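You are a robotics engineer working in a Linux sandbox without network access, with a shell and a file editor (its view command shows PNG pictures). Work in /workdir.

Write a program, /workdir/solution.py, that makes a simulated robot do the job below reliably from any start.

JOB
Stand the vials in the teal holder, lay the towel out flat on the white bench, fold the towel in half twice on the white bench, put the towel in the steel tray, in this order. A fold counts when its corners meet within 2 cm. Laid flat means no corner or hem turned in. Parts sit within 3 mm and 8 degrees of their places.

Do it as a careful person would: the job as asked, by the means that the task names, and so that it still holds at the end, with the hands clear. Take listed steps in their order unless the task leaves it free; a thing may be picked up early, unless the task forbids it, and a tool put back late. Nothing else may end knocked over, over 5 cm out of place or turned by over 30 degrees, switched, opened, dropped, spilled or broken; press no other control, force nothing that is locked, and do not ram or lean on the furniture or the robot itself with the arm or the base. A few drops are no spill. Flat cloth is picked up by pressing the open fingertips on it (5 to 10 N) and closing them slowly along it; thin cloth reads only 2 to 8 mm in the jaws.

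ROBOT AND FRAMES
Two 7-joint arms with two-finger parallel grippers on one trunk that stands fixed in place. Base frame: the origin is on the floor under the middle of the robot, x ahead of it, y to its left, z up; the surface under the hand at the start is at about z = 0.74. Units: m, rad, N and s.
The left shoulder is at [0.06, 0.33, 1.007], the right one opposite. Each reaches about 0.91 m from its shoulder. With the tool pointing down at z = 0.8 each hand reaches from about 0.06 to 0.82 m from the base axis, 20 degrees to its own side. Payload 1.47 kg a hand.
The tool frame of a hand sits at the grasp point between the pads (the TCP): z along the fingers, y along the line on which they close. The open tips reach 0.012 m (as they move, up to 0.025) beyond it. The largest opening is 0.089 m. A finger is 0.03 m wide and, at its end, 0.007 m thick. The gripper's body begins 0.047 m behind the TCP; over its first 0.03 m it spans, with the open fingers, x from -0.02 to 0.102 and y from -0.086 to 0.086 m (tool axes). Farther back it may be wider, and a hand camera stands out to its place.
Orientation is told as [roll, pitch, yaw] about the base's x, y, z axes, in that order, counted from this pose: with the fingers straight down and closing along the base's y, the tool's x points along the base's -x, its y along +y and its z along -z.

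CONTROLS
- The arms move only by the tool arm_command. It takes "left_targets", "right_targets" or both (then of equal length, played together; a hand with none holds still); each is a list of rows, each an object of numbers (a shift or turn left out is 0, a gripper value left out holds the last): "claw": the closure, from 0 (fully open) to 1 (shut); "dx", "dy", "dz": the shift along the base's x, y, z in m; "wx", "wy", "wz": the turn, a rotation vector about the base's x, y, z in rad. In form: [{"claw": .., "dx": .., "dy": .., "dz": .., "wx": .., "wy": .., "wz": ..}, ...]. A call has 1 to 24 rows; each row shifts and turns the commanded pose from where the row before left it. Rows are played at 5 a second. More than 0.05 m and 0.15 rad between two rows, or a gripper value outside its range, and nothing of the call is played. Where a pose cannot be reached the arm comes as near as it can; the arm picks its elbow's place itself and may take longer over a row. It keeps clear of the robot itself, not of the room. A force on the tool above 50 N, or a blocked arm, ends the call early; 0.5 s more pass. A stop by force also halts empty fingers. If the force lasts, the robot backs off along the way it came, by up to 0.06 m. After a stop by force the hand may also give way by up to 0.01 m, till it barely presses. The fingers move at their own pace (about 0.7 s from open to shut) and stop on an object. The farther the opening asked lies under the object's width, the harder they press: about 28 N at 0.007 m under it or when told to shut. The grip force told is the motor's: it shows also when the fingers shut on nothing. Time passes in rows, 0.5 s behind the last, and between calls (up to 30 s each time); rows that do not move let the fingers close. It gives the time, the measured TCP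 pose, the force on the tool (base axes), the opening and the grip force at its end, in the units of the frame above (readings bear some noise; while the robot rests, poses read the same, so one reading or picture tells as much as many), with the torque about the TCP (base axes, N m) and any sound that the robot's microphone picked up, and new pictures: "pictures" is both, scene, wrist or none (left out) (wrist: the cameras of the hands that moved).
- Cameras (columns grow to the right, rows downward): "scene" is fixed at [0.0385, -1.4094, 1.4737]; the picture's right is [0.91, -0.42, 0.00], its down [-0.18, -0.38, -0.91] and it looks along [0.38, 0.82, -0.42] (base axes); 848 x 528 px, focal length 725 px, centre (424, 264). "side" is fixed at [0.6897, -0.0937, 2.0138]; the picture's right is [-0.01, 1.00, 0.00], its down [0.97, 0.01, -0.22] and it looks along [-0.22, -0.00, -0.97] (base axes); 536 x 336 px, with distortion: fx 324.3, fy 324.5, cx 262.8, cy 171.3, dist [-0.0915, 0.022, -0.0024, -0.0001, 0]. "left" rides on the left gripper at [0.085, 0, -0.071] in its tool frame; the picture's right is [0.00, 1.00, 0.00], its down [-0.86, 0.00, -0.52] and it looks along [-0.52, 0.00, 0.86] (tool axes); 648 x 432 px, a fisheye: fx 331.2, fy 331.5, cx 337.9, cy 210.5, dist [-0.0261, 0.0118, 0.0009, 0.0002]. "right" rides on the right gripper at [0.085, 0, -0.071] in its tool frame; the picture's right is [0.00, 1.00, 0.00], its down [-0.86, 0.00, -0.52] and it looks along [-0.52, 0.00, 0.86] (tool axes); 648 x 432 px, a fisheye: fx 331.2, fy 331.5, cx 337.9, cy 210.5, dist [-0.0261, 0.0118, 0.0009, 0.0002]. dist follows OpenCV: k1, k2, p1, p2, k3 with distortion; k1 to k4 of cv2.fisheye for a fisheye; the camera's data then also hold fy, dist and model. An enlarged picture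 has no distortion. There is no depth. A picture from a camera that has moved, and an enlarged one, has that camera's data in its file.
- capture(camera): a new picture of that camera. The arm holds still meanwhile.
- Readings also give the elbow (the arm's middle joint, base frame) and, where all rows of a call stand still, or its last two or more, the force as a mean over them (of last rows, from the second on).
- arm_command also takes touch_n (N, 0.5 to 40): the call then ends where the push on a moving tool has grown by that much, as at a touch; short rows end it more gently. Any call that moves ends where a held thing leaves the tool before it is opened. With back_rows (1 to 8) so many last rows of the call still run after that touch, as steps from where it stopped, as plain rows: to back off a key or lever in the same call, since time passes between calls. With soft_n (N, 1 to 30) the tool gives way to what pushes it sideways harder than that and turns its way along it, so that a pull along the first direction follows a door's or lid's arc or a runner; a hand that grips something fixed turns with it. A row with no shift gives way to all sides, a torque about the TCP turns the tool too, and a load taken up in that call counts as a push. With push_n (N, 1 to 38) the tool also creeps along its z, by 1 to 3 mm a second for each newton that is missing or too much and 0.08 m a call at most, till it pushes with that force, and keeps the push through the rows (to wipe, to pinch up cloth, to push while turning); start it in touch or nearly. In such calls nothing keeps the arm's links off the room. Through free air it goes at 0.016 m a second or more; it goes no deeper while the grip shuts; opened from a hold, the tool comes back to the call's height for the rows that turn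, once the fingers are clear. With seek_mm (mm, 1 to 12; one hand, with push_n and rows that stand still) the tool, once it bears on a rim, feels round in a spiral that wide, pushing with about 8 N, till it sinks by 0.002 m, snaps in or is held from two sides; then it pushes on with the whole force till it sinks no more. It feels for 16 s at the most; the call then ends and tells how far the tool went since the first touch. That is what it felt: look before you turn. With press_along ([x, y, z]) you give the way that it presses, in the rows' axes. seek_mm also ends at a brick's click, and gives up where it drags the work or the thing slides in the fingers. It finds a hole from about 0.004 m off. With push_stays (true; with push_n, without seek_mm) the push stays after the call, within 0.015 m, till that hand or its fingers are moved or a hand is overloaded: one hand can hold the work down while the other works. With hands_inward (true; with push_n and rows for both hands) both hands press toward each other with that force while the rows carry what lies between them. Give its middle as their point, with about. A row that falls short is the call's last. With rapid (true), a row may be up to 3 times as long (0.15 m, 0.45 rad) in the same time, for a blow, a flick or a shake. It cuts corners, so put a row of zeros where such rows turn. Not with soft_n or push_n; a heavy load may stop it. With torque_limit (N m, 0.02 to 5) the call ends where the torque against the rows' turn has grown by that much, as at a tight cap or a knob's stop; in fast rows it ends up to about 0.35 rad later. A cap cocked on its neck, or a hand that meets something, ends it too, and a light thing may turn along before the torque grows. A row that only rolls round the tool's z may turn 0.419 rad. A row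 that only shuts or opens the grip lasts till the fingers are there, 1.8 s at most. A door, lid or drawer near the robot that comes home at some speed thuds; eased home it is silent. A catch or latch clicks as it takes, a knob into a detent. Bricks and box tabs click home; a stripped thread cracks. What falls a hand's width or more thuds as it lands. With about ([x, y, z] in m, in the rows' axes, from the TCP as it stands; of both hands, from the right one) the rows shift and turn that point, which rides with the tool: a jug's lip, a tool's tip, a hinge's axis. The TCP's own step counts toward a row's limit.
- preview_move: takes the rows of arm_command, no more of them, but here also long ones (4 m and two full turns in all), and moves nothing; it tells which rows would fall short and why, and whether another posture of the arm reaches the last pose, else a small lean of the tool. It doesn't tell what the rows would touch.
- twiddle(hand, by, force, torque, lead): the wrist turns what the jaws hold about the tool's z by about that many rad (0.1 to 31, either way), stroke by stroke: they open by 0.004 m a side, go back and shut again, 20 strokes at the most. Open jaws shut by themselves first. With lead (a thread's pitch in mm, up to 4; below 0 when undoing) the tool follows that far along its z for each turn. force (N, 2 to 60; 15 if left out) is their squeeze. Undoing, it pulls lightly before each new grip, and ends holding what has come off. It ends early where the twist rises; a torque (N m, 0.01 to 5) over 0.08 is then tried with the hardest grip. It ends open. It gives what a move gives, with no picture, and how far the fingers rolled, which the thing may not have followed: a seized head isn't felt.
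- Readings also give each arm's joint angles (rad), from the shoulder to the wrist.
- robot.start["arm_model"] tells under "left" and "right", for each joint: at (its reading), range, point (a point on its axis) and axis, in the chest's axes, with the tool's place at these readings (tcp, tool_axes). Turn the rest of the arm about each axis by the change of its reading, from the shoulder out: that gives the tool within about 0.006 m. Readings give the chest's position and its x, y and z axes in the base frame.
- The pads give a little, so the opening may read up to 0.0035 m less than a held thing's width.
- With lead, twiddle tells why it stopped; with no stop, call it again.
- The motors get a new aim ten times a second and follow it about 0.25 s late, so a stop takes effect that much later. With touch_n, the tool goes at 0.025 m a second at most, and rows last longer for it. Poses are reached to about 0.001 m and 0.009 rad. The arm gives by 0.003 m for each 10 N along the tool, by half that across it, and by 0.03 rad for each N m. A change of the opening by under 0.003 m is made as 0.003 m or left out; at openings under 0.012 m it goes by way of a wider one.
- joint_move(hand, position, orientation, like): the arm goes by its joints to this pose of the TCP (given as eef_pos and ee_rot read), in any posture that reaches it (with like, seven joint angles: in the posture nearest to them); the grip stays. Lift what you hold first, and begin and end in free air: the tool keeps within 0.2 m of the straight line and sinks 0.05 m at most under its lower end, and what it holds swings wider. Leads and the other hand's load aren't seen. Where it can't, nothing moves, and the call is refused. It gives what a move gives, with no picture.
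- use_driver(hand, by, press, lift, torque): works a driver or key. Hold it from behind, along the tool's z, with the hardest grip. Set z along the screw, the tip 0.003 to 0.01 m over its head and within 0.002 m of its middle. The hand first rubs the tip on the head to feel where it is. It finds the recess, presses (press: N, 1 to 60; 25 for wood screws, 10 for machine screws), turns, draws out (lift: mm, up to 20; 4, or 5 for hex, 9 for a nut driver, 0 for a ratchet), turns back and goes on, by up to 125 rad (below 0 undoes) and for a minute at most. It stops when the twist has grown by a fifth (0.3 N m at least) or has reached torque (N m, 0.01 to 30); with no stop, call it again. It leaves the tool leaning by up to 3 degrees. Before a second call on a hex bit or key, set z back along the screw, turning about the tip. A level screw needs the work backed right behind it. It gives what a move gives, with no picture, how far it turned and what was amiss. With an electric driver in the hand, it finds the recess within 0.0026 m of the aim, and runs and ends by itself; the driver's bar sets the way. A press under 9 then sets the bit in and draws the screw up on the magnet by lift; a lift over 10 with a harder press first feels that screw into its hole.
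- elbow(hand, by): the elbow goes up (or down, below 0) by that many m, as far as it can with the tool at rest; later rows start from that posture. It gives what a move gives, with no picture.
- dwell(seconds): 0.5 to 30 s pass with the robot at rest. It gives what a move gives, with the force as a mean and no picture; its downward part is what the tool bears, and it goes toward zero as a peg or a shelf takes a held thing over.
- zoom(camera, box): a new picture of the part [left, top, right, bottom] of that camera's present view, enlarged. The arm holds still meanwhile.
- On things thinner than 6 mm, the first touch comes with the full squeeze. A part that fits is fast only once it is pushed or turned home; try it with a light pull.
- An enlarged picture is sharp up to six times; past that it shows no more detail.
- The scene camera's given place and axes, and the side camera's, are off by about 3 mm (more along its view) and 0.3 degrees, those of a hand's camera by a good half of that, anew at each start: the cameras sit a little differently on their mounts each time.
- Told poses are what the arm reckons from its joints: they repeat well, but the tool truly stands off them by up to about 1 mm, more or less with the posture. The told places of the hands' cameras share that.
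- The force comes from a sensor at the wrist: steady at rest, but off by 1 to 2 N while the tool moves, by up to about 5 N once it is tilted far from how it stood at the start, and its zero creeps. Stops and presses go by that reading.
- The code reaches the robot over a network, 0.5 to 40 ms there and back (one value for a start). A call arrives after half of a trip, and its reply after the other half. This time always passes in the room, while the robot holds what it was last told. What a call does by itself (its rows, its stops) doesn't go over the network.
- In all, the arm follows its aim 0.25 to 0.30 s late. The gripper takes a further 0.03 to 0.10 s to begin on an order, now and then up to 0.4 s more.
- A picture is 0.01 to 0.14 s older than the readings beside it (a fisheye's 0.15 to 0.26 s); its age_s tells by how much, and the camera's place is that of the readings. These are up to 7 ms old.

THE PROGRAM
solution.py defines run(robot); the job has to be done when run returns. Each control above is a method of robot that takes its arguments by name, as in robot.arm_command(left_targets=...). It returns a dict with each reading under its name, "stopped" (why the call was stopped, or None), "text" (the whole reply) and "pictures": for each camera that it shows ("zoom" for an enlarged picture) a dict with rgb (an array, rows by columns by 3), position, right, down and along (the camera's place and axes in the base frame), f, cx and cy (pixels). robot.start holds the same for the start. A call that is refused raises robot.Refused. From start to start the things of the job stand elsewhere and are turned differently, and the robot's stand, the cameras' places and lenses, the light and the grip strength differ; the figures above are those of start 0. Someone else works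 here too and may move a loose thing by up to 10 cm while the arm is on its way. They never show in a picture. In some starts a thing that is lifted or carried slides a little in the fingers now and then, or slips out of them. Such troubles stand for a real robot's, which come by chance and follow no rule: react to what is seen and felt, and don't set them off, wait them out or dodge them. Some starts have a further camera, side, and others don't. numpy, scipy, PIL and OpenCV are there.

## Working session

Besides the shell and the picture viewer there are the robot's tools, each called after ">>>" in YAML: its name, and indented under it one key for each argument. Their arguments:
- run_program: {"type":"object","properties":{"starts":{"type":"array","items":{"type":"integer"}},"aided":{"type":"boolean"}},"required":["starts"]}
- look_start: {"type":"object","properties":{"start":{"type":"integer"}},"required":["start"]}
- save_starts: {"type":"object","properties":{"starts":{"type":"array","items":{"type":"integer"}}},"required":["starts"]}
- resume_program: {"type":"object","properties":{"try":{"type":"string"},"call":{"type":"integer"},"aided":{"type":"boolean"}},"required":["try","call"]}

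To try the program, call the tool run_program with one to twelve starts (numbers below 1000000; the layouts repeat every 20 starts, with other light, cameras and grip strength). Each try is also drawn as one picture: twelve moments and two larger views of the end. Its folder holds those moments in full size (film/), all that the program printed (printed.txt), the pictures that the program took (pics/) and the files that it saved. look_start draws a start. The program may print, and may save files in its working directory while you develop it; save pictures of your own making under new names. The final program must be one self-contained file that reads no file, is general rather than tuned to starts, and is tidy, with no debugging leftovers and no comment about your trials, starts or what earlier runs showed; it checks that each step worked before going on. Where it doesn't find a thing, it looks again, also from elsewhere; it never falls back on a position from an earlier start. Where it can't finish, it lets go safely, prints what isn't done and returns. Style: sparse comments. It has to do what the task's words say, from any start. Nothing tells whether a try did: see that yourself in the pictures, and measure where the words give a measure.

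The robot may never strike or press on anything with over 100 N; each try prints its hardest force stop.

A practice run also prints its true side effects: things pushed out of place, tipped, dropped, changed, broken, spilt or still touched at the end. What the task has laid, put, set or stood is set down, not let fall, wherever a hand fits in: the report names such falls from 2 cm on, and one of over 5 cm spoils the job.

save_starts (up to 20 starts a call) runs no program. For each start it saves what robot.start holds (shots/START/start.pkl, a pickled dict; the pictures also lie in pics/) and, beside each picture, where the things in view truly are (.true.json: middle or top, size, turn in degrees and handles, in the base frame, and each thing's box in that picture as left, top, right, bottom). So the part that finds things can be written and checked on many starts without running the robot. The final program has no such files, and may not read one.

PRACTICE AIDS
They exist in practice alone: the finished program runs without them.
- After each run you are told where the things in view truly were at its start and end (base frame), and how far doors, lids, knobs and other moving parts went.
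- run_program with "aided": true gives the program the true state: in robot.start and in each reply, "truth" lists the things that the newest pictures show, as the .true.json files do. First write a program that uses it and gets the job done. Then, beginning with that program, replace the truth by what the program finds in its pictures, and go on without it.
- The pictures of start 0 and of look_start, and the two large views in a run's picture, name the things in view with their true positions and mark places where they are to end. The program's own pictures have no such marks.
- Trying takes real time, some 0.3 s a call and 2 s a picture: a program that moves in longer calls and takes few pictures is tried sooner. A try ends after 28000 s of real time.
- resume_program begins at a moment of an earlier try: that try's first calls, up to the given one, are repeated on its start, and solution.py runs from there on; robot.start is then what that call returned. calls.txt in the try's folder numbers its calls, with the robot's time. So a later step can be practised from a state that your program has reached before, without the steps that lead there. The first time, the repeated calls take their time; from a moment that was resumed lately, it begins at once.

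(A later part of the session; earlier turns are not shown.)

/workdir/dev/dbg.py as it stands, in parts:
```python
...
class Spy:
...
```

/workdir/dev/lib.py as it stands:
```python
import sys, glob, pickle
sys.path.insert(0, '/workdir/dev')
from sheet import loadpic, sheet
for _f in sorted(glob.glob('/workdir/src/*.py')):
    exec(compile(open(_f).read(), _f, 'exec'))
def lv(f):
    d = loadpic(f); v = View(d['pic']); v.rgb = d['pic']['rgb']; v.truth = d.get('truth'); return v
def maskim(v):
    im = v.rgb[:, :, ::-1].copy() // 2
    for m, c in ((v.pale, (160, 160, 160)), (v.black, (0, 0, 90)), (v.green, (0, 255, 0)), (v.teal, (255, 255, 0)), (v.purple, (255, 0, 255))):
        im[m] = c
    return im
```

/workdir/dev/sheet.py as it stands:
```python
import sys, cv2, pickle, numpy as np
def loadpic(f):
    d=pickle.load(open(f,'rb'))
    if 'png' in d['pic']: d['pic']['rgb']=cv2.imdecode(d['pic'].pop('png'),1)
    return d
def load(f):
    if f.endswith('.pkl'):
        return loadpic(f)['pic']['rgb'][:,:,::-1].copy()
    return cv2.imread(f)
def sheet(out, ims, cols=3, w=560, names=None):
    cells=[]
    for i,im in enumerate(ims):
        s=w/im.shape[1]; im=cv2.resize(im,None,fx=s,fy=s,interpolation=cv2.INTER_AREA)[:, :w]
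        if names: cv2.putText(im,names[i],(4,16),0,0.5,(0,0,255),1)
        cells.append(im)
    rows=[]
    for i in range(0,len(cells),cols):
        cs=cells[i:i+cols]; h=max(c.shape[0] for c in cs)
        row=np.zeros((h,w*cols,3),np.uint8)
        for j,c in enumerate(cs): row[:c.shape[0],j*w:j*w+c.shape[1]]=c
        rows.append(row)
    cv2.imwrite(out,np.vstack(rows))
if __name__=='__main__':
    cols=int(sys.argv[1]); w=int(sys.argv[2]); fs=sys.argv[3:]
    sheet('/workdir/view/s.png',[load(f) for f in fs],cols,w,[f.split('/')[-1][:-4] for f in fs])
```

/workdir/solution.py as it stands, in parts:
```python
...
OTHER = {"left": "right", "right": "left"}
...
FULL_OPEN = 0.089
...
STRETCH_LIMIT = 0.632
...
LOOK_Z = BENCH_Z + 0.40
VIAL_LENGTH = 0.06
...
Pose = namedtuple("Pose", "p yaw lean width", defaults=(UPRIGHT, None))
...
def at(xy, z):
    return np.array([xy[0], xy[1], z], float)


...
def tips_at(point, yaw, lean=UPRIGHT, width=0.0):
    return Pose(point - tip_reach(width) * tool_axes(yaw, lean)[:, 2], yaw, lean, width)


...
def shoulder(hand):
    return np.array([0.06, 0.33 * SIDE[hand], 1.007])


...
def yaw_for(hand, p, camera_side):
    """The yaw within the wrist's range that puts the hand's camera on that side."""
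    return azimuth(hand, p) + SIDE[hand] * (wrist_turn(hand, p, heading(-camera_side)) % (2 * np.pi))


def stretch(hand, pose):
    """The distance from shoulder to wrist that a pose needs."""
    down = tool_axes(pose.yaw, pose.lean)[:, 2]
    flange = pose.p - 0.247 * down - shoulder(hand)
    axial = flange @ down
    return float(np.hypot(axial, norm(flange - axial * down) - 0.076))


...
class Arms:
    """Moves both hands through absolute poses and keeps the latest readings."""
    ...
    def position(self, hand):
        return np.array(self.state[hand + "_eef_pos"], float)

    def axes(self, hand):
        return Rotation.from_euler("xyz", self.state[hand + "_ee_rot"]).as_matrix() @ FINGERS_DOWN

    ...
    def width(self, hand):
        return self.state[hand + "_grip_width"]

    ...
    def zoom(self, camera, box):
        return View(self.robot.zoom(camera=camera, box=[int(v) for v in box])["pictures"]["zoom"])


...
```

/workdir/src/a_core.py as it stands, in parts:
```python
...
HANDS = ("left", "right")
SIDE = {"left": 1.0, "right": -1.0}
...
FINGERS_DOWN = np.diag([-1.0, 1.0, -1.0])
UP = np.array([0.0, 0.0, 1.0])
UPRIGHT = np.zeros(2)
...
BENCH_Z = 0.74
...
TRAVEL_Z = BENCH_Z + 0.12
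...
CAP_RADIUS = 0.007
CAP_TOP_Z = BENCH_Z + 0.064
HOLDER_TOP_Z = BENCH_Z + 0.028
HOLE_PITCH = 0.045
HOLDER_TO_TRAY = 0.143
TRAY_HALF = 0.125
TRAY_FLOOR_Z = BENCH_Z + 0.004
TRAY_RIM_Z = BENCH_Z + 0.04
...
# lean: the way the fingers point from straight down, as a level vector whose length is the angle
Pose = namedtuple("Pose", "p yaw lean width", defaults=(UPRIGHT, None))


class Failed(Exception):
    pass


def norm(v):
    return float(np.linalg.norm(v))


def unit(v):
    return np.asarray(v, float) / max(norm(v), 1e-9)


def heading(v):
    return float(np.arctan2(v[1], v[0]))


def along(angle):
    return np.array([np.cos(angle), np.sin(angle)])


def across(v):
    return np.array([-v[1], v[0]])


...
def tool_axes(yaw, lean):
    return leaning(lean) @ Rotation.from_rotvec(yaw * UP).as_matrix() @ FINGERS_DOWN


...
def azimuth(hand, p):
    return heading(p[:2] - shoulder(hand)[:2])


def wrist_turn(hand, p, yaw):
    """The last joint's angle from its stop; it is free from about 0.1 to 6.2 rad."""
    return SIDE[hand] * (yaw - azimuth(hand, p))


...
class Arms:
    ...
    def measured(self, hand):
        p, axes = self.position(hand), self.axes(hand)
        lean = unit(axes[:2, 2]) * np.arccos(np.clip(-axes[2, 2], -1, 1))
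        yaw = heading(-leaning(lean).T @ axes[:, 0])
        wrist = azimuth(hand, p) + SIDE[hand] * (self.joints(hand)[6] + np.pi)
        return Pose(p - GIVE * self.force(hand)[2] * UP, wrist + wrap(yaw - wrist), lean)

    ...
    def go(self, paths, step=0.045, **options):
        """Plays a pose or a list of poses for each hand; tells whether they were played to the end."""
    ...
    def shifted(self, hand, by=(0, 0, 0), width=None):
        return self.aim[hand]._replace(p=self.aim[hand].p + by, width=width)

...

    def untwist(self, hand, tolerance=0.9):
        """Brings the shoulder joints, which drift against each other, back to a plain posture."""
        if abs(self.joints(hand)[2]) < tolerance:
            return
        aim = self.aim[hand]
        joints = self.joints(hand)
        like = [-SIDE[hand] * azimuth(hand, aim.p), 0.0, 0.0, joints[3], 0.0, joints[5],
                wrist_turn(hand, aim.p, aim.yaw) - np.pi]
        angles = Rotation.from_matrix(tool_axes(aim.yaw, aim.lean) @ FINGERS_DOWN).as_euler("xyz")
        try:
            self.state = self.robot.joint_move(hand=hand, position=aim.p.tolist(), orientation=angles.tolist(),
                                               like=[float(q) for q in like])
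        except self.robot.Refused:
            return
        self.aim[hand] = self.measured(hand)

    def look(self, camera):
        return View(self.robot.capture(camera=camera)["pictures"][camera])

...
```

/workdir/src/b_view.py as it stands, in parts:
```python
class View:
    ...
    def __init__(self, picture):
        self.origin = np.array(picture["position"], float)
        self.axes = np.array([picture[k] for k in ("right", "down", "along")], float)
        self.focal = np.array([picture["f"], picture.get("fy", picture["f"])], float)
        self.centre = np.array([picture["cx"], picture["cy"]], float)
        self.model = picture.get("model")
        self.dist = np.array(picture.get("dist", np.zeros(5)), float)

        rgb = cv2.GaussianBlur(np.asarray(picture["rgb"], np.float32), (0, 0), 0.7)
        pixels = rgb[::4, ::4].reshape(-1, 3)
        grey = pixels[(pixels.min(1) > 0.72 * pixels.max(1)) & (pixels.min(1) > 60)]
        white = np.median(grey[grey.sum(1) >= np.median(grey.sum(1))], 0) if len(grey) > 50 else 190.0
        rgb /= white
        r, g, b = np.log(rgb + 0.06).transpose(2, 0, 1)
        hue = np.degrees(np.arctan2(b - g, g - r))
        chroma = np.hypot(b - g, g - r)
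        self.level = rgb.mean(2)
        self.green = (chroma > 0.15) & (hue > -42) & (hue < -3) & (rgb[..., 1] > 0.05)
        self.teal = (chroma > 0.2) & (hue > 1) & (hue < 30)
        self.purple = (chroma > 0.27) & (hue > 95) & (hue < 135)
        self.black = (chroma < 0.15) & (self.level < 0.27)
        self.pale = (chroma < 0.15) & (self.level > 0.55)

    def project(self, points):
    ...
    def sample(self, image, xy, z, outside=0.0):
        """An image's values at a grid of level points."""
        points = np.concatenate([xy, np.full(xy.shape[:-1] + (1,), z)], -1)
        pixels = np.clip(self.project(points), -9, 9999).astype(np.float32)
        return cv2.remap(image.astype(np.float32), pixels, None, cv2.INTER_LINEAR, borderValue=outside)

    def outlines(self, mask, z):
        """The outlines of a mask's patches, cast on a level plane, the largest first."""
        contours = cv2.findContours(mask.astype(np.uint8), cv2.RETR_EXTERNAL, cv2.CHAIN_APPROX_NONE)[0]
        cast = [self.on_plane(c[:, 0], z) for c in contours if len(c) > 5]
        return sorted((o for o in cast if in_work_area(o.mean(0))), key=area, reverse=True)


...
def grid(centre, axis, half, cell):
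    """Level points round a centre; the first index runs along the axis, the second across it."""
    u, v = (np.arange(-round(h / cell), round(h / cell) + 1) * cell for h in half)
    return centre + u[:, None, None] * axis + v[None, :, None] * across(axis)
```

View /workdir/view/s.png

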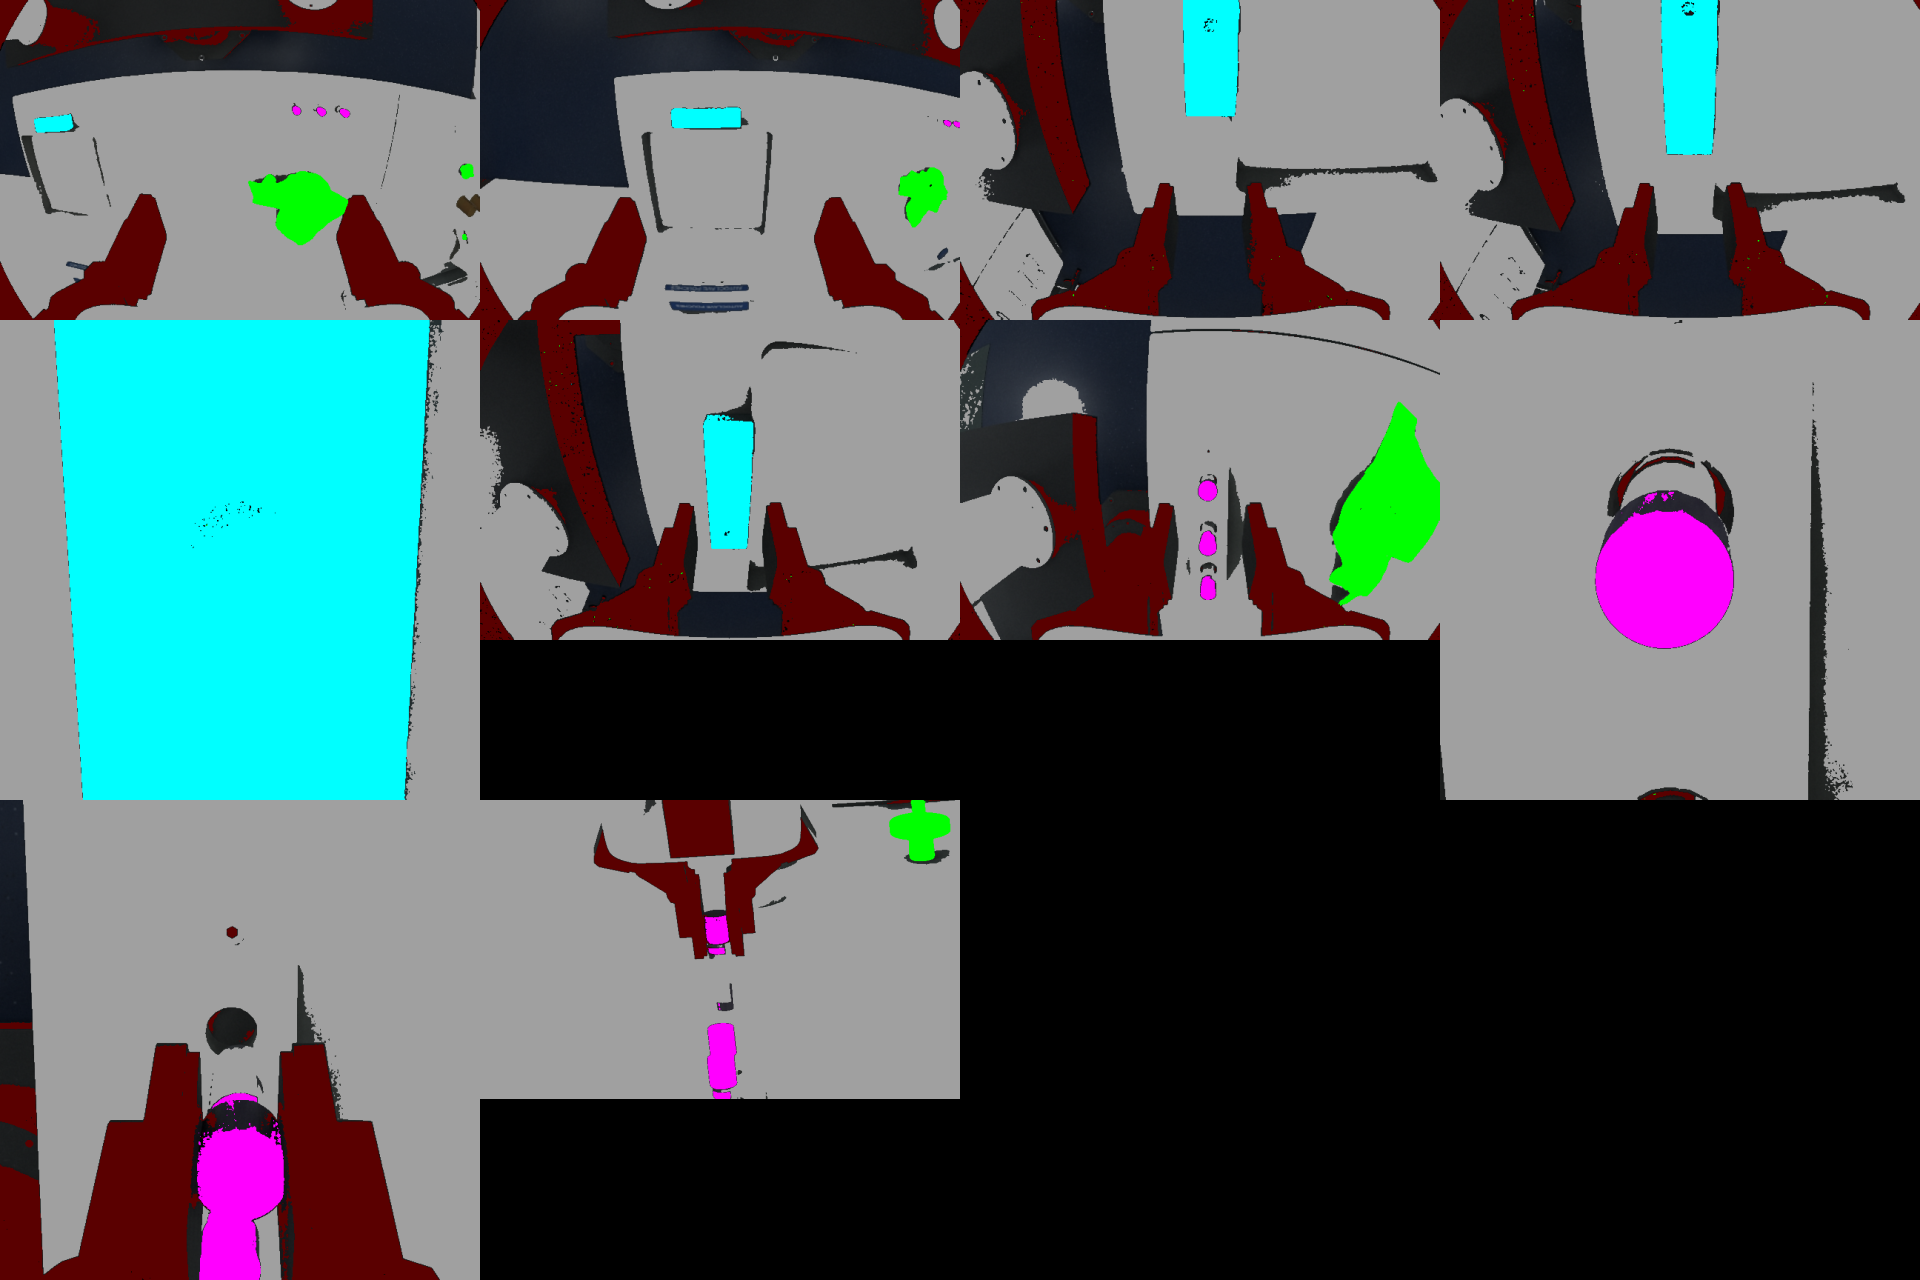

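```bash
cd /workdir && cat > /tmp/t2.py <<'EOF'
exec(open('/workdir/dev/lib.py').read())
for s in range(20):
    d = pickle.load(open(f'shots/{s}/start.pkl','rb'))
    print(s, d['left_eef_pos'], d['left_ee_rot'][2], np.round(d['left_joint angles'],1), d['right_eef_pos'], d['right_ee_rot'][2], np.round(d['right_joint angles'],1))
v = lv('runs/015_start19/p016_right.pkl')
rgb = v.rgb.astype(float)
for (r,c) in [(270,505),(280,503),(360,505),(365,508),(250,512),(200,570),(300,540)]:
    print(rgb[r-1:r+2,c-1:c+2].mean((0,1)), v.green[r,c], v.teal[r,c])
print([j['range'] for j in d['arm_model']['left']['joints']] if 'joints' in d['arm_model']['left'] else d['arm_model']['left'])
EOF
python3 /tmp/t2.py
```

```text
0 [0.4022, 0.2289, 1.0578] 0.0 [ 1.4 -0.7 -0.8  2.2 -0.5  1.5 -2.4] [0.4848, -0.1168, 0.9955] 0.0 [ 0.4  0.   0.1  2.   0.   1.2 -2.7]
1 [0.3807, 0.2647, 1.1011] 0.0 [ 0.8 -0.6 -0.4  2.1 -0.2  1.6 -2.7] [0.3901, -0.037, 1.0668] -0.002 [ 0.7 -0.1  0.1  1.9  0.   1.4 -2.4]
2 [0.365, 0.2849, 1.0867] 0.0 [ 1.1 -0.8 -0.6  2.2 -0.4  1.6 -2.5] [0.3869, -0.0612, 1.0952] 0.0 [ 0.6 -0.2  0.1  1.9  0.   1.5 -2.5]
3 [0.4673, 0.3565, 1.0014] 0.0 [-1.1 -0.4  0.9  2.2  0.3  1.2  2.8] [0.4566, -0.0747, 1.0334] 0.0 [ 0.5 -0.   0.1  1.9  0.   1.3 -2.6]
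4 [0.3616, 0.1499, 1.0953] 0.0 [ 1.1 -0.5 -0.4  2.1 -0.2  1.5 -2.4] [0.4271, -0.1779, 1.0263] 0.002 [ 1.4 -0.5 -0.9  2.1 -0.4  1.3 -2.4]
5 [0.4519, 0.2762, 1.0455] 0.002 [ 1.2 -0.5 -0.9  2.1 -0.4  1.4 -2.7] [0.3723, -0.1201, 1.0805] 0.0 [ 1.1 -0.4 -0.4  2.1 -0.1  1.4 -2.4]
6 [0.4321, 0.1663, 1.0276] 0.0 [ 0.7 -0.3 -0.2  2.1 -0.1  1.3 -2.7] [0.432, -0.1662, 1.0229] -0.005 [ 1.4 -0.4 -0.9  2.1 -0.3  1.3 -2.4]
7 [0.4056, 0.4068, 1.0981] 0.0 [-1.1 -0.6  0.7  2.1  0.3  1.6  2.6] [0.4623, -0.0247, 1.0896] 0.0 [ 0.5  0.1  0.2  1.6 -0.   1.5 -2.5]
8 [0.4485, 0.2555, 1.0209] 0.003 [ 1.3 -0.5 -0.9  2.2 -0.4  1.3 -2.6] [0.3618, -0.1499, 1.0991] 0.0 [ 1.  -0.5 -0.4  2.1 -0.2  1.5 -2.4]
9 [0.4197, 0.1957, 1.0542] 0.0 [ 1.5 -0.6 -0.9  2.1 -0.4  1.5 -2.4] [0.3782, -0.1009, 1.0639] 0.0 [ 0.8 -0.3 -0.2  2.1 -0.1  1.4 -2.5]
10 [0.4976, 0.3815, 1.0396] 0.0 [-1.5 -0.5  1.2  2.   0.4  1.4  2.7] [0.386, -0.063, 1.079] 0.0 [ 0.7 -0.2  0.   1.9  0.   1.4 -2.5]
11 [0.4106, 0.2133, 1.0975] -0.002 [ 0.6 -0.4 -0.3  2.  -0.1  1.5 -2.7] [0.4389, -0.1465, 1.0004] 0.0 [ 1.5 -0.3 -0.9  2.1 -0.3  1.2 -2.5]
12 [0.4174, 0.1996, 1.0605] 0.0 [ 0.7 -0.3 -0.3  2.1 -0.1  1.4 -2.7] [0.4273, -0.178, 1.0507] 0.0 [ 1.5 -0.5 -0.9  2.1 -0.4  1.4 -2.4]
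13 [0.3944, 0.2426, 1.0883] -0.002 [ 0.6 -0.5 -0.3  2.1 -0.1  1.5 -2.8] [0.3743, -0.1156, 1.0779] -0.002 [ 0.8 -0.3 -0.2  2.1 -0.1  1.4 -2.5]
14 [0.4393, 0.3038, 1.0281] 0.0 [ 0.8 -0.4 -0.6  2.2 -0.2  1.3 -2.9] [0.4592, -0.0619, 1.0117] 0.0 [ 0.5  0.   0.1  1.9 -0.   1.2 -2.5]
15 [0.4045, 0.2242, 1.0717] -0.003 [ 1.5 -0.7 -0.8  2.1 -0.5  1.6 -2.4] [0.3793, -0.0979, 1.0596] 0.0 [ 0.8 -0.3 -0.2  2.1 -0.1  1.4 -2.5]
16 [0.4277, 0.1744, 1.03] -0.002 [ 0.7 -0.3 -0.3  2.1 -0.1  1.3 -2.7] [0.4424, -0.1354, 1.0434] 0.0 [ 1.  -0.2 -0.5  2.  -0.1  1.3 -2.6]
17 [0.4491, 0.3937, 1.0174] 0.0 [-1.  -0.4  0.7  2.2  0.3  1.3  2.7] [0.4623, -0.0119, 1.0116] 0.002 [ 0.4  0.1  0.2  1.8 -0.   1.3 -2.4]
18 [0.4492, 0.4206, 1.0177] 0.002 [-0.4 -0.3  0.2  2.2  0.1  1.2  2.9] [0.4625, -0.0213, 1.0991] -0.002 [ 0.4  0.1  0.2  1.5 -0.   1.5 -2.5]
19 [0.4569, 0.4495, 1.0322] 0.0 [-0.4 -0.2  0.1  2.1  0.   1.3  2.8] [0.389, -0.0413, 1.0707] 0.0 [ 0.7 -0.1  0.1  1.9  0.   1.4 -2.4]
[66.77777778 71.66666667 71.11111111] False False
[66.11111111 72.         69.77777778] False False
[70.33333333 77.33333333 74.77777778] False False
[63.22222222 69.         66.        ] False False
[72.77777778 79.11111111 77.        ] False False
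[56.77777778 84.66666667 75.11111111] True False
[54.66666667 84.33333333 75.22222222] True False
{'at': [-0.42935, -0.21904, 0.12357, 2.08305, 0.02827, 1.27531, 2.82534], 'range': [[-3.05433, 3.05433], [-2.02458, 2.05949], [-3.05433, 3.05433], [-0.05236, 3.15905], [-3.05433, 3.05433], [-1.65806, 3.10669], [-3.05433, 3.05433]], 'point': [[0.06, 0.33, 0.0], [0.06, 0.33, 0.0], [0.0021, 0.3035, 0.286], [0.051, 0.3188, 0.2973], [0.3845, 0.4259, 0.272], [0.3845, 0.4259, 0.272], [0.4568, 0.4496, 0.175]], 'axis': [[0.0, 0.0, -1.0], [-0.4163, 0.9092, 0.0], [0.1976, 0.0905, -0.9761], [-0.3038, 0.9524, 0.0268], [-0.9092, -0.2982, 0.2904], [-0.3117, 0.9502, -0.0003], [-0.0009, 0.0001, 1.0]], 'slides': [False, False, False, False, False, False, False], 'tcp': [0.4569, 0.4495, 0.0252], 'tool_axes': [[-1.0, -0.0008, -0.0009], [-0.0008, 1.0, -0.0001], [0.0009, -0.0001, -1.0]]}
```

```bash
cd /workdir && python3 - <<'EOF'
import re
s = open('src/a_core.py').read()
s = s.replace("HOLDER_TOP_Z = BENCH_Z + 0.028\nHOLE_PITCH = 0.045\n", "CAP_GRIP = 0.018\nHOLDER_TOP_Z = BENCH_Z + 0.023\nHOLDER_HALF = np.array([0.066, 0.018])\nHOLE_RADIUS = 0.0066\nRACK_HALF = np.array([0.076, 0.018])\n")
s = s.replace('''Pose = namedtuple("Pose", "p yaw lean width", defaults=(UPRIGHT, None))
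''', '''Pose = namedtuple("Pose", "p yaw lean width", defaults=(UPRIGHT, None))
''')
a = s.index("    def untwist(")
b = s.index("    def look(")
s = s[:a] + '''    def swing(self, hand, pose):
        """Goes by the joints, to a plain posture; the shoulder joints drift against each other otherwise."""
        joints = self.joints(hand)
        like = [-SIDE[hand] * azimuth(hand, pose.p), 0.0, 0.0, joints[3], 0.0, joints[5],
                wrist_turn(hand, pose.p, pose.yaw) - np.pi]
        angles = Rotation.from_matrix(tool_axes(pose.yaw, pose.lean) @ FINGERS_DOWN).as_euler("xyz")
        try:
            self.state = self.robot.joint_move(hand=hand, position=pose.p.tolist(), orientation=angles.tolist(),
                                               like=[float(q) for q in like])
        except self.robot.Refused:
            return
        self.aim[hand] = self.measured(hand)

    def rise(self, z, hands=HANDS):
        low = [hand for hand in hands if self.aim[hand].p[2] < z - 0.01]
        if low:
            self.go({hand: self.shifted(hand, (z - self.aim[hand].p[2]) * UP) for hand in low})

    def park(self, poses):
        """Takes empty hands up to poses high over the bench."""
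        self.rise(TRAVEL_Z, list(poses))
        far = [hand for hand, pose in poses.items() if abs(pose.yaw - self.aim[hand].yaw) > 2.5]
        ways = dict(poses)
        for hand in far:
            turn = np.clip(wrist_turn(hand, *self.aim[hand][:2]), 0.8, 5.5)
            ways[hand] = poses[hand]._replace(yaw=azimuth(hand, poses[hand].p) + SIDE[hand] * turn)
        self.go(ways)
        for hand, pose in poses.items():
            if hand in far or abs(self.joints(hand)[2]) > 0.6 or norm(self.aim[hand].p - pose.p) > 0.02:
                self.swing(hand, pose)

''' + s[b:]
s = s.replace('''def heading(v):''', '''def heading(v):''')
s = s.replace('''class Failed(Exception):
    pass
''', '''class Failed(Exception):
    pass


class Box(namedtuple("Box", "centre axis half")):
    """A level rectangle."""

    def local(self, xy):
        return (xy - self.centre) @ np.array([self.axis, across(self.axis)]).T

    def point(self, u, v):
        return self.centre + u * self.axis + v * across(self.axis)

    def gap(self, xy):
        return (abs(self.local(xy)) - self.half).max(-1)

    def corners(self):
        return np.array([self.point(u * self.half[0], v * self.half[1]) for u, v in ((1, 1), (-1, 1), (-1, -1), (1, -1))])
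''')
open('src/a_core.py','w').write(s)
EOF
cat > src/c_find.py <<'EOF'


def box_round(points):
    centre, size, angle = cv2.minAreaRect(np.float32(points))
    axis, half = along(np.radians(angle)), np.array(size) / 2
    return Box(np.array(centre), axis, half) if half[0] > half[1] else Box(np.array(centre), across(axis), half[::-1])


def nearest(points, target, within=np.inf):
    best = min(points, key=lambda p: norm(p - target), default=None)
    return best if best is not None and norm(best - target) < within else None


def steepest(views, xy):
    return min(views, key=lambda view: norm(view.origin[:2] - xy) / (view.origin[2] - BENCH_Z))


def find_caps(view):
    """The axes of upright vials. A cap's far edge belongs to its top, its near edge to its side."""
    caps = []
    for outline in view.outlines(view.purple, CAP_TOP_Z):
        away = unit(outline.mean(0) - view.origin[:2])
        u, v = outline @ away, outline @ across(away)
        radius = np.ptp(v) / 2
        if 0.6 * CAP_RADIUS < radius < 1.5 * CAP_RADIUS and np.ptp(u) > 1.5 * radius:
            caps.append((u.max() - radius) * away + (v.min() + radius) * across(away))
    return caps


def find_holder(view):
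    for outline in view.outlines(view.teal, HOLDER_TOP_Z):
        cells = grid(box_round(outline).centre, along(0.0), (0.1, 0.1), 0.001)
        solid = np.minimum(view.sample(view.teal, cells, HOLDER_TOP_Z), view.sample(view.teal, cells, BENCH_Z + 0.008)) > 0.5
        if solid.sum() > 2000:
            box = box_round(cells[solid])
            if (abs(box.half - HOLDER_HALF) < 0.009).all():
                return box._replace(half=HOLDER_HALF)
    return None


def find_holes(view, near, half=0.09, cell=0.0005):
    """The holder's empty holes: rings that are darker inside than outside all the way round."""
    cells = grid(near, along(0.0), (half, half), cell)
    shade = np.log(view.sample(view.level, cells, HOLDER_TOP_Z) + 0.03)
    teal = view.sample(view.teal, cells, HOLDER_TOP_Z)
    offsets = grid(np.zeros(2), along(0.0), (0.012, 0.012), cell)
    radius = np.linalg.norm(offsets, axis=2)

    def ring(image, inner, outer):
        kernel = np.float32((radius >= inner) & (radius < outer))
        return cv2.filter2D(image, -1, kernel / kernel.sum())

    shade = np.maximum(shade, ring(shade, 0.008, 0.011) - 0.6)
    score = ring(shade, HOLE_RADIUS, HOLE_RADIUS + 0.002) - ring(shade, HOLE_RADIUS - 0.002, HOLE_RADIUS)
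    score[(ring(teal, 0.008, 0.011) < 0.85) | (ring(teal, 0.0, HOLE_RADIUS) < 0.3)] = 0
    peaks = (score > 0.15) & (score == cv2.dilate(score, np.ones((41, 41), np.uint8)))
    return list(cells[peaks])


def find_tray(view, holder):
    """The tray hangs on one of the holder's long sides: the one where three rims show."""
    def rims(side):
        tray = Box(holder.centre + HOLDER_TO_TRAY * side, side, np.full(2, TRAY_HALF))
        contrast = []
        for out in (side, across(side), -across(side)):
            strip = grid(tray.centre + TRAY_HALF * out, out, (0.02, 0.09), 0.001)
            contrast.append(np.median(np.ptp(view.sample(view.level, strip, TRAY_RIM_Z - 0.01), axis=0)))
        floor = grid(tray.centre, side, (0.09, 0.09), 0.01)
        return np.minimum(contrast, 0.2).sum() * view.sample(view.grey, floor, TRAY_FLOOR_Z).mean(), tray

    return max((rims(s * across(holder.axis)) for s in (1, -1)), key=lambda found: found[0])[1]
EOF
python3 - <<'EOF'
s = open('/workdir/src/b_view.py').read()
s = s.replace('''        self.black = (chroma < 0.15) & (self.level < 0.27)
        self.pale = (chroma < 0.15) & (self.level > 0.55)
''', '''        self.grey = chroma < 0.15
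        self.black = self.grey & (self.level < 0.27)
        self.pale = self.grey & (self.level > 0.55)
''')
open('/workdir/src/b_view.py','w').write(s)
EOF
cat > /tmp/t1.py <<'EOF'
exec(open('/workdir/dev/lib.py').read())
import time
fs = sorted(glob.glob('runs/015_start19/p*.pkl'))
np.set_printoptions(precision=4, suppress=True)
for f in fs:
    t=time.time()
    v = lv(f)
    h = find_holder(v)
    print(f[-14:], 'caps', find_caps(v), 'holder', h, 'holes', find_holes(v, np.array([.334,-.265])), find_tray(v,h) if h else None, round(time.time()-t,2))
EOF
python3 /tmp/t1.py
```

```text
/p003_left.pkl caps [array([0.3108, 0.3879]), array([0.31  , 0.3426]), array([0.3094, 0.2981])] holder Box(centre=array([ 0.326 , -0.2671]), axis=array([0.0079, 1.    ]), half=array([0.066, 0.018])) holes [array([ 0.3235, -0.3145]), array([ 0.324 , -0.2695]), array([ 0.325 , -0.2235])] Box(centre=array([ 0.469 , -0.2682]), axis=array([ 1.    , -0.0079]), half=array([0.125, 0.125])) 0.16
p004_right.pkl caps [array([0.3101, 0.2964]), array([0.3091, 0.3393])] holder Box(centre=array([ 0.3347, -0.266 ]), axis=array([0., 1.]), half=array([0.066, 0.018])) holes [array([ 0.334, -0.311]), array([ 0.334 , -0.2665]), array([ 0.334, -0.221])] Box(centre=array([ 0.4777, -0.266 ]), axis=array([ 1., -0.]), half=array([0.125, 0.125])) 0.14
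p009_right.pkl caps [] holder None holes [array([ 0.3335, -0.3105]), array([ 0.334 , -0.2655])] None 0.12
p011_right.pkl caps [] holder Box(centre=array([ 0.3337, -0.2709]), axis=array([-0.,  1.]), half=array([0.066, 0.018])) holes [array([ 0.333, -0.308]), array([ 0.333 , -0.2625]), array([ 0.3335, -0.2215])] Box(centre=array([ 0.4767, -0.2709]), axis=array([1., 0.]), half=array([0.125, 0.125])) 0.13
/p012_zoom.pkl caps [] holder None holes [array([ 0.3335, -0.2645])] None 0.13
p014_right.pkl caps [] holder Box(centre=array([ 0.3335, -0.264 ]), axis=array([0., 1.]), half=array([0.066, 0.018])) holes [array([ 0.3325, -0.264 ]), array([ 0.3325, -0.2195]), array([ 0.333, -0.309])] Box(centre=array([ 0.4765, -0.264 ]), axis=array([ 1., -0.]), half=array([0.125, 0.125])) 0.13
p016_right.pkl caps [array([0.3098, 0.3003]), array([0.3097, 0.3446]), array([0.3098, 0.3893])] holder None holes [] None 0.11
/p017_zoom.pkl caps [array([0.3093, 0.3888])] holder None holes [] None 0.12
/p021_zoom.pkl caps [array([0.3126, 0.3517])] holder None holes [] None 0.11
/p022_zoom.pkl caps [array([0.3065, 0.341 ]), array([0.3043, 0.5323]), array([0.3051, 0.4733]), array([0.3081, 0.2455])] holder None holes [] None 0.11
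```

```bash
cd /workdir && sed -i 's/ring(shade, 0.008, 0.011) - 0.6)/ring(shade, 0.008, 0.011) - 0.3)/; s/peaks = (score > 0.15)/peaks = (score > 0.1)/' src/c_find.py && python3 /tmp/t1.py | sed 's/caps.*holes/holes/; s/Box.*//'
cat > src/e_job.py <<'EOF'


class Bench:
    """What the hands' cameras have seen of the workplace."""

    LOOKOUTS = ((0.30, 0.22), (0.48, 0.16), (0.42, 0.45))

    def __init__(self, arms):
        self.arms = arms
        self.views = []
        self.holder = self.tray = self.rack = None

    @staticmethod
    def lookout(hand, xy):
        p = at(xy, LOOK_Z)
        yaw = SIDE[hand] * max(0.0, SIDE[hand] * azimuth(hand, p) + 0.3)
        return Pose(p, yaw, -0.15 * along(yaw), FULL_OPEN)

    def surveys(self):
        """Yields both hands' views from one lookout after another."""
        for x, y in self.LOOKOUTS:
            self.arms.park({hand: self.lookout(hand, (x, SIDE[hand] * y)) for hand in HANDS})
            self.views = [self.arms.look(hand) for hand in HANDS]
            self.note_holder(self.views)
            yield self.views

    def stand_aside(self, hand):
        self.arms.park({hand: self.lookout(hand, (0.38, SIDE[hand] * 0.62))})

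    def note_holder(self, views):
        found = {view: find_holder(view) for view in views}
        views = [view for view in views if found[view]]
        if views:
            view = steepest(views, found[views[0]].centre)
            self.holder, self.tray = found[view], find_tray(view, found[view])
        return bool(views)


class Vials:
    """Takes the vials to the holder one by one."""

    OPEN = 0.036

    def __init__(self, arms, bench):
        self.arms, self.bench = arms, bench
        self.total = 0

    def run(self):
        for _ in range(9):
            loose, holes, housed = self.take_stock()
            print('stock', loose, holes, housed)
            if not loose:
                if housed < max(self.total, 1):
                    raise Failed("a vial is nowhere to be seen")
                return
            if not holes:
                raise Failed("the holder has no free hole")
            cap = nearest(loose, self.bench.holder.centre)
            hole = max(holes, key=lambda p: norm(p - cap))
            hand = min(HANDS, key=lambda h: max(norm(p - shoulder(h)[:2]) for p in (cap, hole)))
            others = [p for p in loose if p is not cap]
            foot_z = self.clear_height(cap, hole, others)
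            self.bench.stand_aside(OTHER[hand])
            if self.pick(hand, cap, foot_z):
                self.place(hand, hole, foot_z)
        raise Failed("the vials would not all go into the holder")

    def take_stock(self):
        """The vials outside the holder, its free holes, and how many vials stand in it."""
        bench = self.bench
        for views in bench.surveys():
            if bench.holder is None:
                continue
            seen = sorted(((norm(cap - view.origin[:2]), cap) for view in views for cap in find_caps(view)), key=lambda s: s[0])
            caps = []
            for _, cap in seen:
                if nearest(caps, cap, 0.03) is None:
                    caps.append(cap)
            loose = [cap for cap in caps if bench.holder.gap(cap) > -0.005]
            holes = find_holes(steepest(views, bench.holder.centre), bench.holder.centre)
            if bench.rack is None and loose:
                axis = box_round(loose).axis if len(loose) > 1 else along(np.pi / 2)
                bench.rack = Box(np.mean(loose, 0), axis, RACK_HALF)
            self.total = max(self.total, len(caps))
            if bool(loose) == bool(holes):
                break
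        if bench.holder is None:
            raise Failed("the teal holder is nowhere to be seen")
        return loose, holes, len(caps) - len(loose)

    def clear_height(self, start, end, caps):
        """How high the vial's foot has to travel to pass over what is on the way."""
        way = Box((start + end) / 2, unit(end - start), np.array([norm(end - start) / 2, 0.03]))
        cells = grid(*way, 0.005)
        towel = any(view.sample(view.green, cells, TRAY_RIM_Z).mean() > 0.003 for view in self.bench.views)
        return CAP_TOP_Z + 0.03 if towel or any(way.gap(cap) < 0 for cap in caps) else TRAY_RIM_Z + 0.012

    def pick(self, hand, cap, foot_z):
        arms = self.arms
        side = self.bench.rack.axis * np.sign(self.bench.rack.axis @ (cap - shoulder(hand)[:2]))
        yaw = yaw_for(hand, cap, side)
        for lean in np.arange(0.0, 0.6, 0.05)[:, None] * side:
            hover = tips_at(at(cap, CAP_TOP_Z + 0.05), yaw, lean, self.OPEN)
            if stretch(hand, hover) < STRETCH_LIMIT:
                break
        arms.go({hand: [hover._replace(p=hover.p - at(0.04 * side, -0.03)), hover, hover]})
        cap = nearest(find_caps(arms.look(hand)), cap, 0.02)
        print('cap', cap, lean)
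        if cap is None:
            return False
        heights = (CAP_TOP_Z + 0.015, CAP_TOP_Z - CAP_GRIP)
        down = [tips_at(at(cap + 0.01 * lean, z), yaw, lean, 2 * CAP_RADIUS)._replace(width=self.OPEN) for z in heights]
        arms.go({hand: down}, step=0.02)
        arms.go({hand: arms.shifted(hand, width=0.0)})
        self.foot = arms.axes(hand).T @ (at(cap, CAP_TOP_Z - VIAL_LENGTH) - arms.position(hand))
        if self.holding(hand):
            arms.go({hand: arms.shifted(hand, (foot_z - CAP_TOP_Z + VIAL_LENGTH) * UP)}, step=0.012)
        if not self.holding(hand):
            arms.go({hand: arms.shifted(hand, width=self.OPEN)})
            return False
        return True

    def holding(self, hand):
        return 0.008 < self.arms.width(hand) < 0.018

    def place(self, hand, hole, foot_z):
        arms, holder = self.arms, self.bench.holder
        held = arms.aim[hand]
        yaw = min((yaw_for(hand, hole, s * holder.axis) for s in (1, -1)), key=lambda y: abs(y - held.yaw))
        lean = norm(held.lean) * along(heading(held.lean) + yaw - held.yaw)

        def foot_at(xy, z):
            return Pose(at(xy, z) - tool_axes(yaw, lean) @ self.foot, yaw, lean)

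        hover = foot_at(hole + 0.02 * along(yaw), foot_z)
        arms.go({hand: [hover, hover]}, step=0.035)
        if not self.holding(hand):
            return
        hole = nearest(find_holes(arms.look(hand), hole), hole, 0.02)
        arms.zoom(hand, [338 - 100, 140, 338 + 100, 340])
        print('hole', hole)
        if hole is None:
            raise Failed('moved')
        arms.go({hand: [foot_at(hole, foot_z), foot_at(hole, HOLDER_TOP_Z + 0.015)]}, step=0.02)
        seat = foot_at(hole, CAP_TOP_Z - VIAL_LENGTH + 0.001)
        arms.go({hand: seat}, step=0.003, touch_n=4.0)
        print('short', arms.position(hand)[2] - seat.p[2])
        if arms.position(hand)[2] - seat.p[2] > 0.012:
            arms.go({hand: [arms.aim[hand]] * 2}, push_n=6.0, seek_mm=5.0, press_along=[0, 0, -1])
        arms.go({hand: [arms.shifted(hand, width=self.OPEN), arms.shifted(hand, 0.06 * UP)]}, step=0.02)
EOF
cat > dev/build.sh <<'EOF'
#!/bin/bash
# build.sh [main file]  -> solution.py with the logging wrapper
cd /workdir; cat src/[a-y]_*.py dev/dbg.py ${1:-dev/main.py} > solution.py; python3 -c "import solution"
EOF
chmod +x dev/build.sh
cat > dev/main.py <<'EOF'

def run(robot):
    np.set_printoptions(precision=4, suppress=True)
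    r = Spy(robot); a = Arms(r); b = Bench(a)
    try:
        Vials(a, b).run()
    except Failed as e:
        print('FAILED', e)
    print('real', _time.time() - r.t0)
EOF
dev/build.sh
```

```text
/p003_left.pkl holes [array([ 0.3235, -0.3145]), array([ 0.324 , -0.2695]), array([ 0.325 , -0.2235])] 
p004_right.pkl holes [array([ 0.334, -0.311]), array([ 0.334 , -0.2665]), array([ 0.334 , -0.2215])] 
p009_right.pkl holes [array([ 0.3335, -0.3105]), array([ 0.334 , -0.2655])] None 0.13
p011_right.pkl holes [array([ 0.333, -0.308]), array([ 0.333, -0.263]), array([ 0.3335, -0.2215])] 
/p012_zoom.pkl holes [array([ 0.333 , -0.2645])] None 0.14
p014_right.pkl holes [array([ 0.3325, -0.2195]), array([ 0.333, -0.309]), array([ 0.333, -0.264])] 
p016_right.pkl holes [] None 0.12
/p017_zoom.pkl holes [] None 0.13
/p021_zoom.pkl holes [] None 0.12
/p022_zoom.pkl holes [] None 0.13
```

>>> run_program:
  starts: [0,1,2,19]
  aided: true

```text
start 0: the program ran to its end; ended at 117 s after 52 calls; force stops 0; side effects: none; picture: runs/016_start0/film.png
truly, at the start (base frame, m): spore vial middle [0.261, 0.24, 0.774], turned -90.0 degrees; spore vial middle [0.261, 0.195, 0.774], turned -90.0 degrees; spore vial middle [0.261, 0.15, 0.774], turned -90.0 degrees; towel middle [0.473, 0.19, 0.761], its own corners [[0.473, 0.168, 0.741], [0.423, 0.067, 0.75], [0.546, 0.221, 0.741], [0.496, 0.336, 0.741]], 24% lying open; white bench top [0.543, -0.105, 0.74], turned -90.0 degrees; tray top [0.427, -0.415, 0.744], turned -90.0 degrees; steel tray middle [0.409, -0.415, 0.76], turned -90.0 degrees
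truly, at the end (base frame, m): spore vial middle [0.291, -0.376, 0.774], turned -91.0 degrees; spore vial middle [0.291, -0.421, 0.774], turned -89.0 degrees; spore vial middle [0.292, -0.466, 0.774], turned -89.0 degrees; towel middle [0.473, 0.19, 0.761], its own corners [[0.473, 0.168, 0.741], [0.423, 0.067, 0.75], [0.546, 0.221, 0.741], [0.496, 0.336, 0.741]], 24% lying open; white bench top [0.543, -0.105, 0.74], turned -90.0 degrees; tray top [0.435, -0.418, 0.744], turned -89.0 degrees
stock [array([0.2581, 0.2412]), array([0.2582, 0.1962]), array([0.2585, 0.1509])] [array([ 0.2819, -0.4149]), array([ 0.2819, -0.3704]), array([ 0.2824, -0.4599])] 0
cap [0.2628 0.1504] [-0.  0.]
hole [ 0.2849 -0.4609]
short 0.01589986619125383
stock [array([0.2616, 0.2396]), array([0.2615, 0.1948])] [array([ 0.2892, -0.4174]), array([ 0.2892, -0.3724])] 1
cap [0.2628 0.194 ] [-0.  0.]
hole [ 0.2907 -0.4189]
short 0.016708338932997058
stock [array([0.2605, 0.238 ])] [array([ 0.2927, -0.3755])] 2
cap [0.2626 0.2395] [-0.  0.]
hole [ 0.2942 -0.376 ]
short 0.018528160974275454
stock [] [] 3
real 229.84334659576416

start 1: the program ran to its end; ended at 112 s after 53 calls; force stops 0; side effects: none; picture: runs/016_start1/film.png
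truly, at the start (base frame, m): spore vial middle [0.261, 0.34, 0.774], turned -90.0 degrees; spore vial middle [0.261, 0.295, 0.774], turned -90.0 degrees; spore vial middle [0.261, 0.25, 0.774], turned -90.0 degrees; towel middle [0.473, 0.29, 0.761], its own corners [[0.473, 0.268, 0.741], [0.423, 0.167, 0.75], [0.546, 0.321, 0.741], [0.496, 0.436, 0.741]], 24% lying open; white bench top [0.543, -0.005, 0.74], turned -90.0 degrees; tray top [0.427, -0.315, 0.744], turned -90.0 degrees; steel tray middle [0.409, -0.315, 0.76], turned -90.0 degrees
truly, at the end (base frame, m): spore vial middle [0.29, -0.269, 0.774], turned -90.0 degrees; spore vial middle [0.289, -0.315, 0.774], turned -130.0 degrees; spore vial middle [0.29, -0.36, 0.774], turned -100.0 degrees; towel middle [0.473, 0.29, 0.761], its own corners [[0.473, 0.268, 0.741], [0.423, 0.167, 0.75], [0.546, 0.321, 0.741], [0.496, 0.436, 0.741]], 24% lying open; white bench top [0.543, -0.005, 0.74], turned -90.0 degrees; tray top [0.433, -0.314, 0.744], turned -90.0 degrees; steel tray middle [0.415, -0.314, 0.76], turned -90.0 degrees
stock [array([0.2612, 0.2465]), array([0.2613, 0.2918]), array([0.2612, 0.3359])] [array([ 0.2838, -0.3618]), array([ 0.2838, -0.3163]), array([ 0.2838, -0.2718])] 0
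cap [0.2623 0.2497] [-0.  0.]
hole [ 0.2838 -0.3608]
short 0.01640082437507795
stock [array([0.2614, 0.2916]), array([0.2613, 0.3362])] [array([ 0.2907, -0.2717]), array([ 0.2912, -0.3167])] 1
cap [0.2625 0.295 ] [-0.  0.]
hole [ 0.2907 -0.3147]
short 0.001609250116562988
stock [array([0.2616, 0.3342])] [array([ 0.2914, -0.2725])] 2
cap [0.2606 0.3392] [-0.  0.]
hole [ 0.2889 -0.2715]
short -0.0002029338962098448
stock [] [] 3
real 199.39734745025635

start 2: the program ran to its end; ended at 113 s after 54 calls; force stops 0; side effects: none; picture: runs/016_start2/film.png
truly, at the start (base frame, m): spore vial middle [0.261, 0.34, 0.774], turned -90.0 degrees; spore vial middle [0.261, 0.295, 0.774], turned -90.0 degrees; spore vial middle [0.261, 0.25, 0.774], turned -90.0 degrees; towel middle [0.473, 0.29, 0.761], its own corners [[0.473, 0.268, 0.741], [0.423, 0.167, 0.75], [0.546, 0.321, 0.741], [0.496, 0.436, 0.741]], 24% lying open; white bench top [0.543, -0.005, 0.74], turned -90.0 degrees; tray top [0.427, -0.315, 0.744], turned -90.0 degrees; steel tray middle [0.409, -0.315, 0.76], turned -90.0 degrees
truly, at the end (base frame, m): spore vial middle [0.281, -0.273, 0.774], turned -90.0 degrees; spore vial middle [0.282, -0.319, 0.774], turned -87.0 degrees; spore vial middle [0.284, -0.363, 0.774], turned -89.0 degrees; towel middle [0.473, 0.29, 0.761], its own corners [[0.473, 0.268, 0.741], [0.423, 0.167, 0.75], [0.546, 0.321, 0.741], [0.496, 0.436, 0.741]], 24% lying open; white bench top [0.543, -0.005, 0.74], turned -90.0 degrees; tray top [0.426, -0.317, 0.744], turned -89.0 degrees; steel tray middle [0.408, -0.317, 0.76], turned -89.0 degrees
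stock [array([0.2607, 0.248 ]), array([0.2603, 0.293 ]), array([0.2606, 0.3381])] [array([ 0.283 , -0.3608]), array([ 0.283 , -0.3158]), array([ 0.2835, -0.2708])] 0
cap [0.2624 0.2504] [-0.  0.]
hole [ 0.285  -0.3598]
short 0.0003006055150200915
stock [array([0.2603, 0.2928]), array([0.2603, 0.3374])] [array([ 0.2829, -0.3152]), array([ 0.2829, -0.2702])] 1
cap [0.2622 0.2953] [-0.  0.]
hole [ 0.2849 -0.3147]
short 0.016899536726364794
stock [array([0.2605, 0.3369])] [array([ 0.2838, -0.274 ])] 2
cap [0.2595 0.3405] [-0.  0.]
hole [ 0.2813 -0.2745]
short 0.016291294861700778
stock [] [] 3
real 202.4245731830597

start 19: the program ran to its end; ended at 130 s after 57 calls; force stops 0; side effects: none; picture: runs/016_start19/film.png
truly, at the start (base frame, m): spore vial middle [0.311, 0.39, 0.774], turned -90.0 degrees; spore vial middle [0.311, 0.345, 0.774], turned -90.0 degrees; spore vial middle [0.311, 0.3, 0.774], turned -90.0 degrees; towel middle [0.523, 0.34, 0.761], its own corners [[0.523, 0.318, 0.741], [0.473, 0.217, 0.75], [0.596, 0.371, 0.741], [0.546, 0.486, 0.741]], 24% lying open; white bench top [0.593, 0.045, 0.74], turned -90.0 degrees; tray top [0.477, -0.265, 0.744], turned -90.0 degrees; steel tray middle [0.459, -0.265, 0.76], turned -90.0 degrees
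truly, at the end (base frame, m): spore vial middle [0.338, -0.225, 0.774], turned -62.0 degrees; spore vial middle [0.339, -0.271, 0.774], turned -89.0 degrees; spore vial middle [0.339, -0.316, 0.774], turned -89.0 degrees; towel middle [0.523, 0.34, 0.761], its own corners [[0.523, 0.318, 0.741], [0.473, 0.217, 0.75], [0.596, 0.371, 0.741], [0.546, 0.486, 0.741]], 24% lying open; white bench top [0.593, 0.045, 0.74], turned -90.0 degrees; tray top [0.481, -0.269, 0.744], turned -89.0 degrees; steel tray middle [0.463, -0.269, 0.76], turned -89.0 degrees
stock [array([0.3092, 0.2992]), array([0.3091, 0.3443]), array([0.309 , 0.3892])] [array([ 0.3341, -0.3102]), array([ 0.3341, -0.2657]), array([ 0.3341, -0.2207])] 0
cap [0.3092 0.3   ] [-0.  0.]
hole [ 0.3331 -0.3102]
short 0.0006007483089104371
stock [array([0.3093, 0.3454]), array([0.3093, 0.3901])] [array([ 0.3342, -0.2657]), array([ 0.3342, -0.2207])] 1
cap [0.3117 0.3459] [-0.  0.]
hole [ 0.3342 -0.2642]
short 0.0016969635976290531
stock [array([0.309 , 0.3891])] [array([ 0.3342, -0.221 ])] 2
cap [0.3117 0.3907] [-0.  0.]
hole [ 0.3337 -0.2195]
short 0.016103366000128183
stock [] [] 3
real 214.83091115951538
```

```bash
cd /workdir; ls runs | tail -4
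```

```text
016_start0
016_start1
016_start19
016_start2
```

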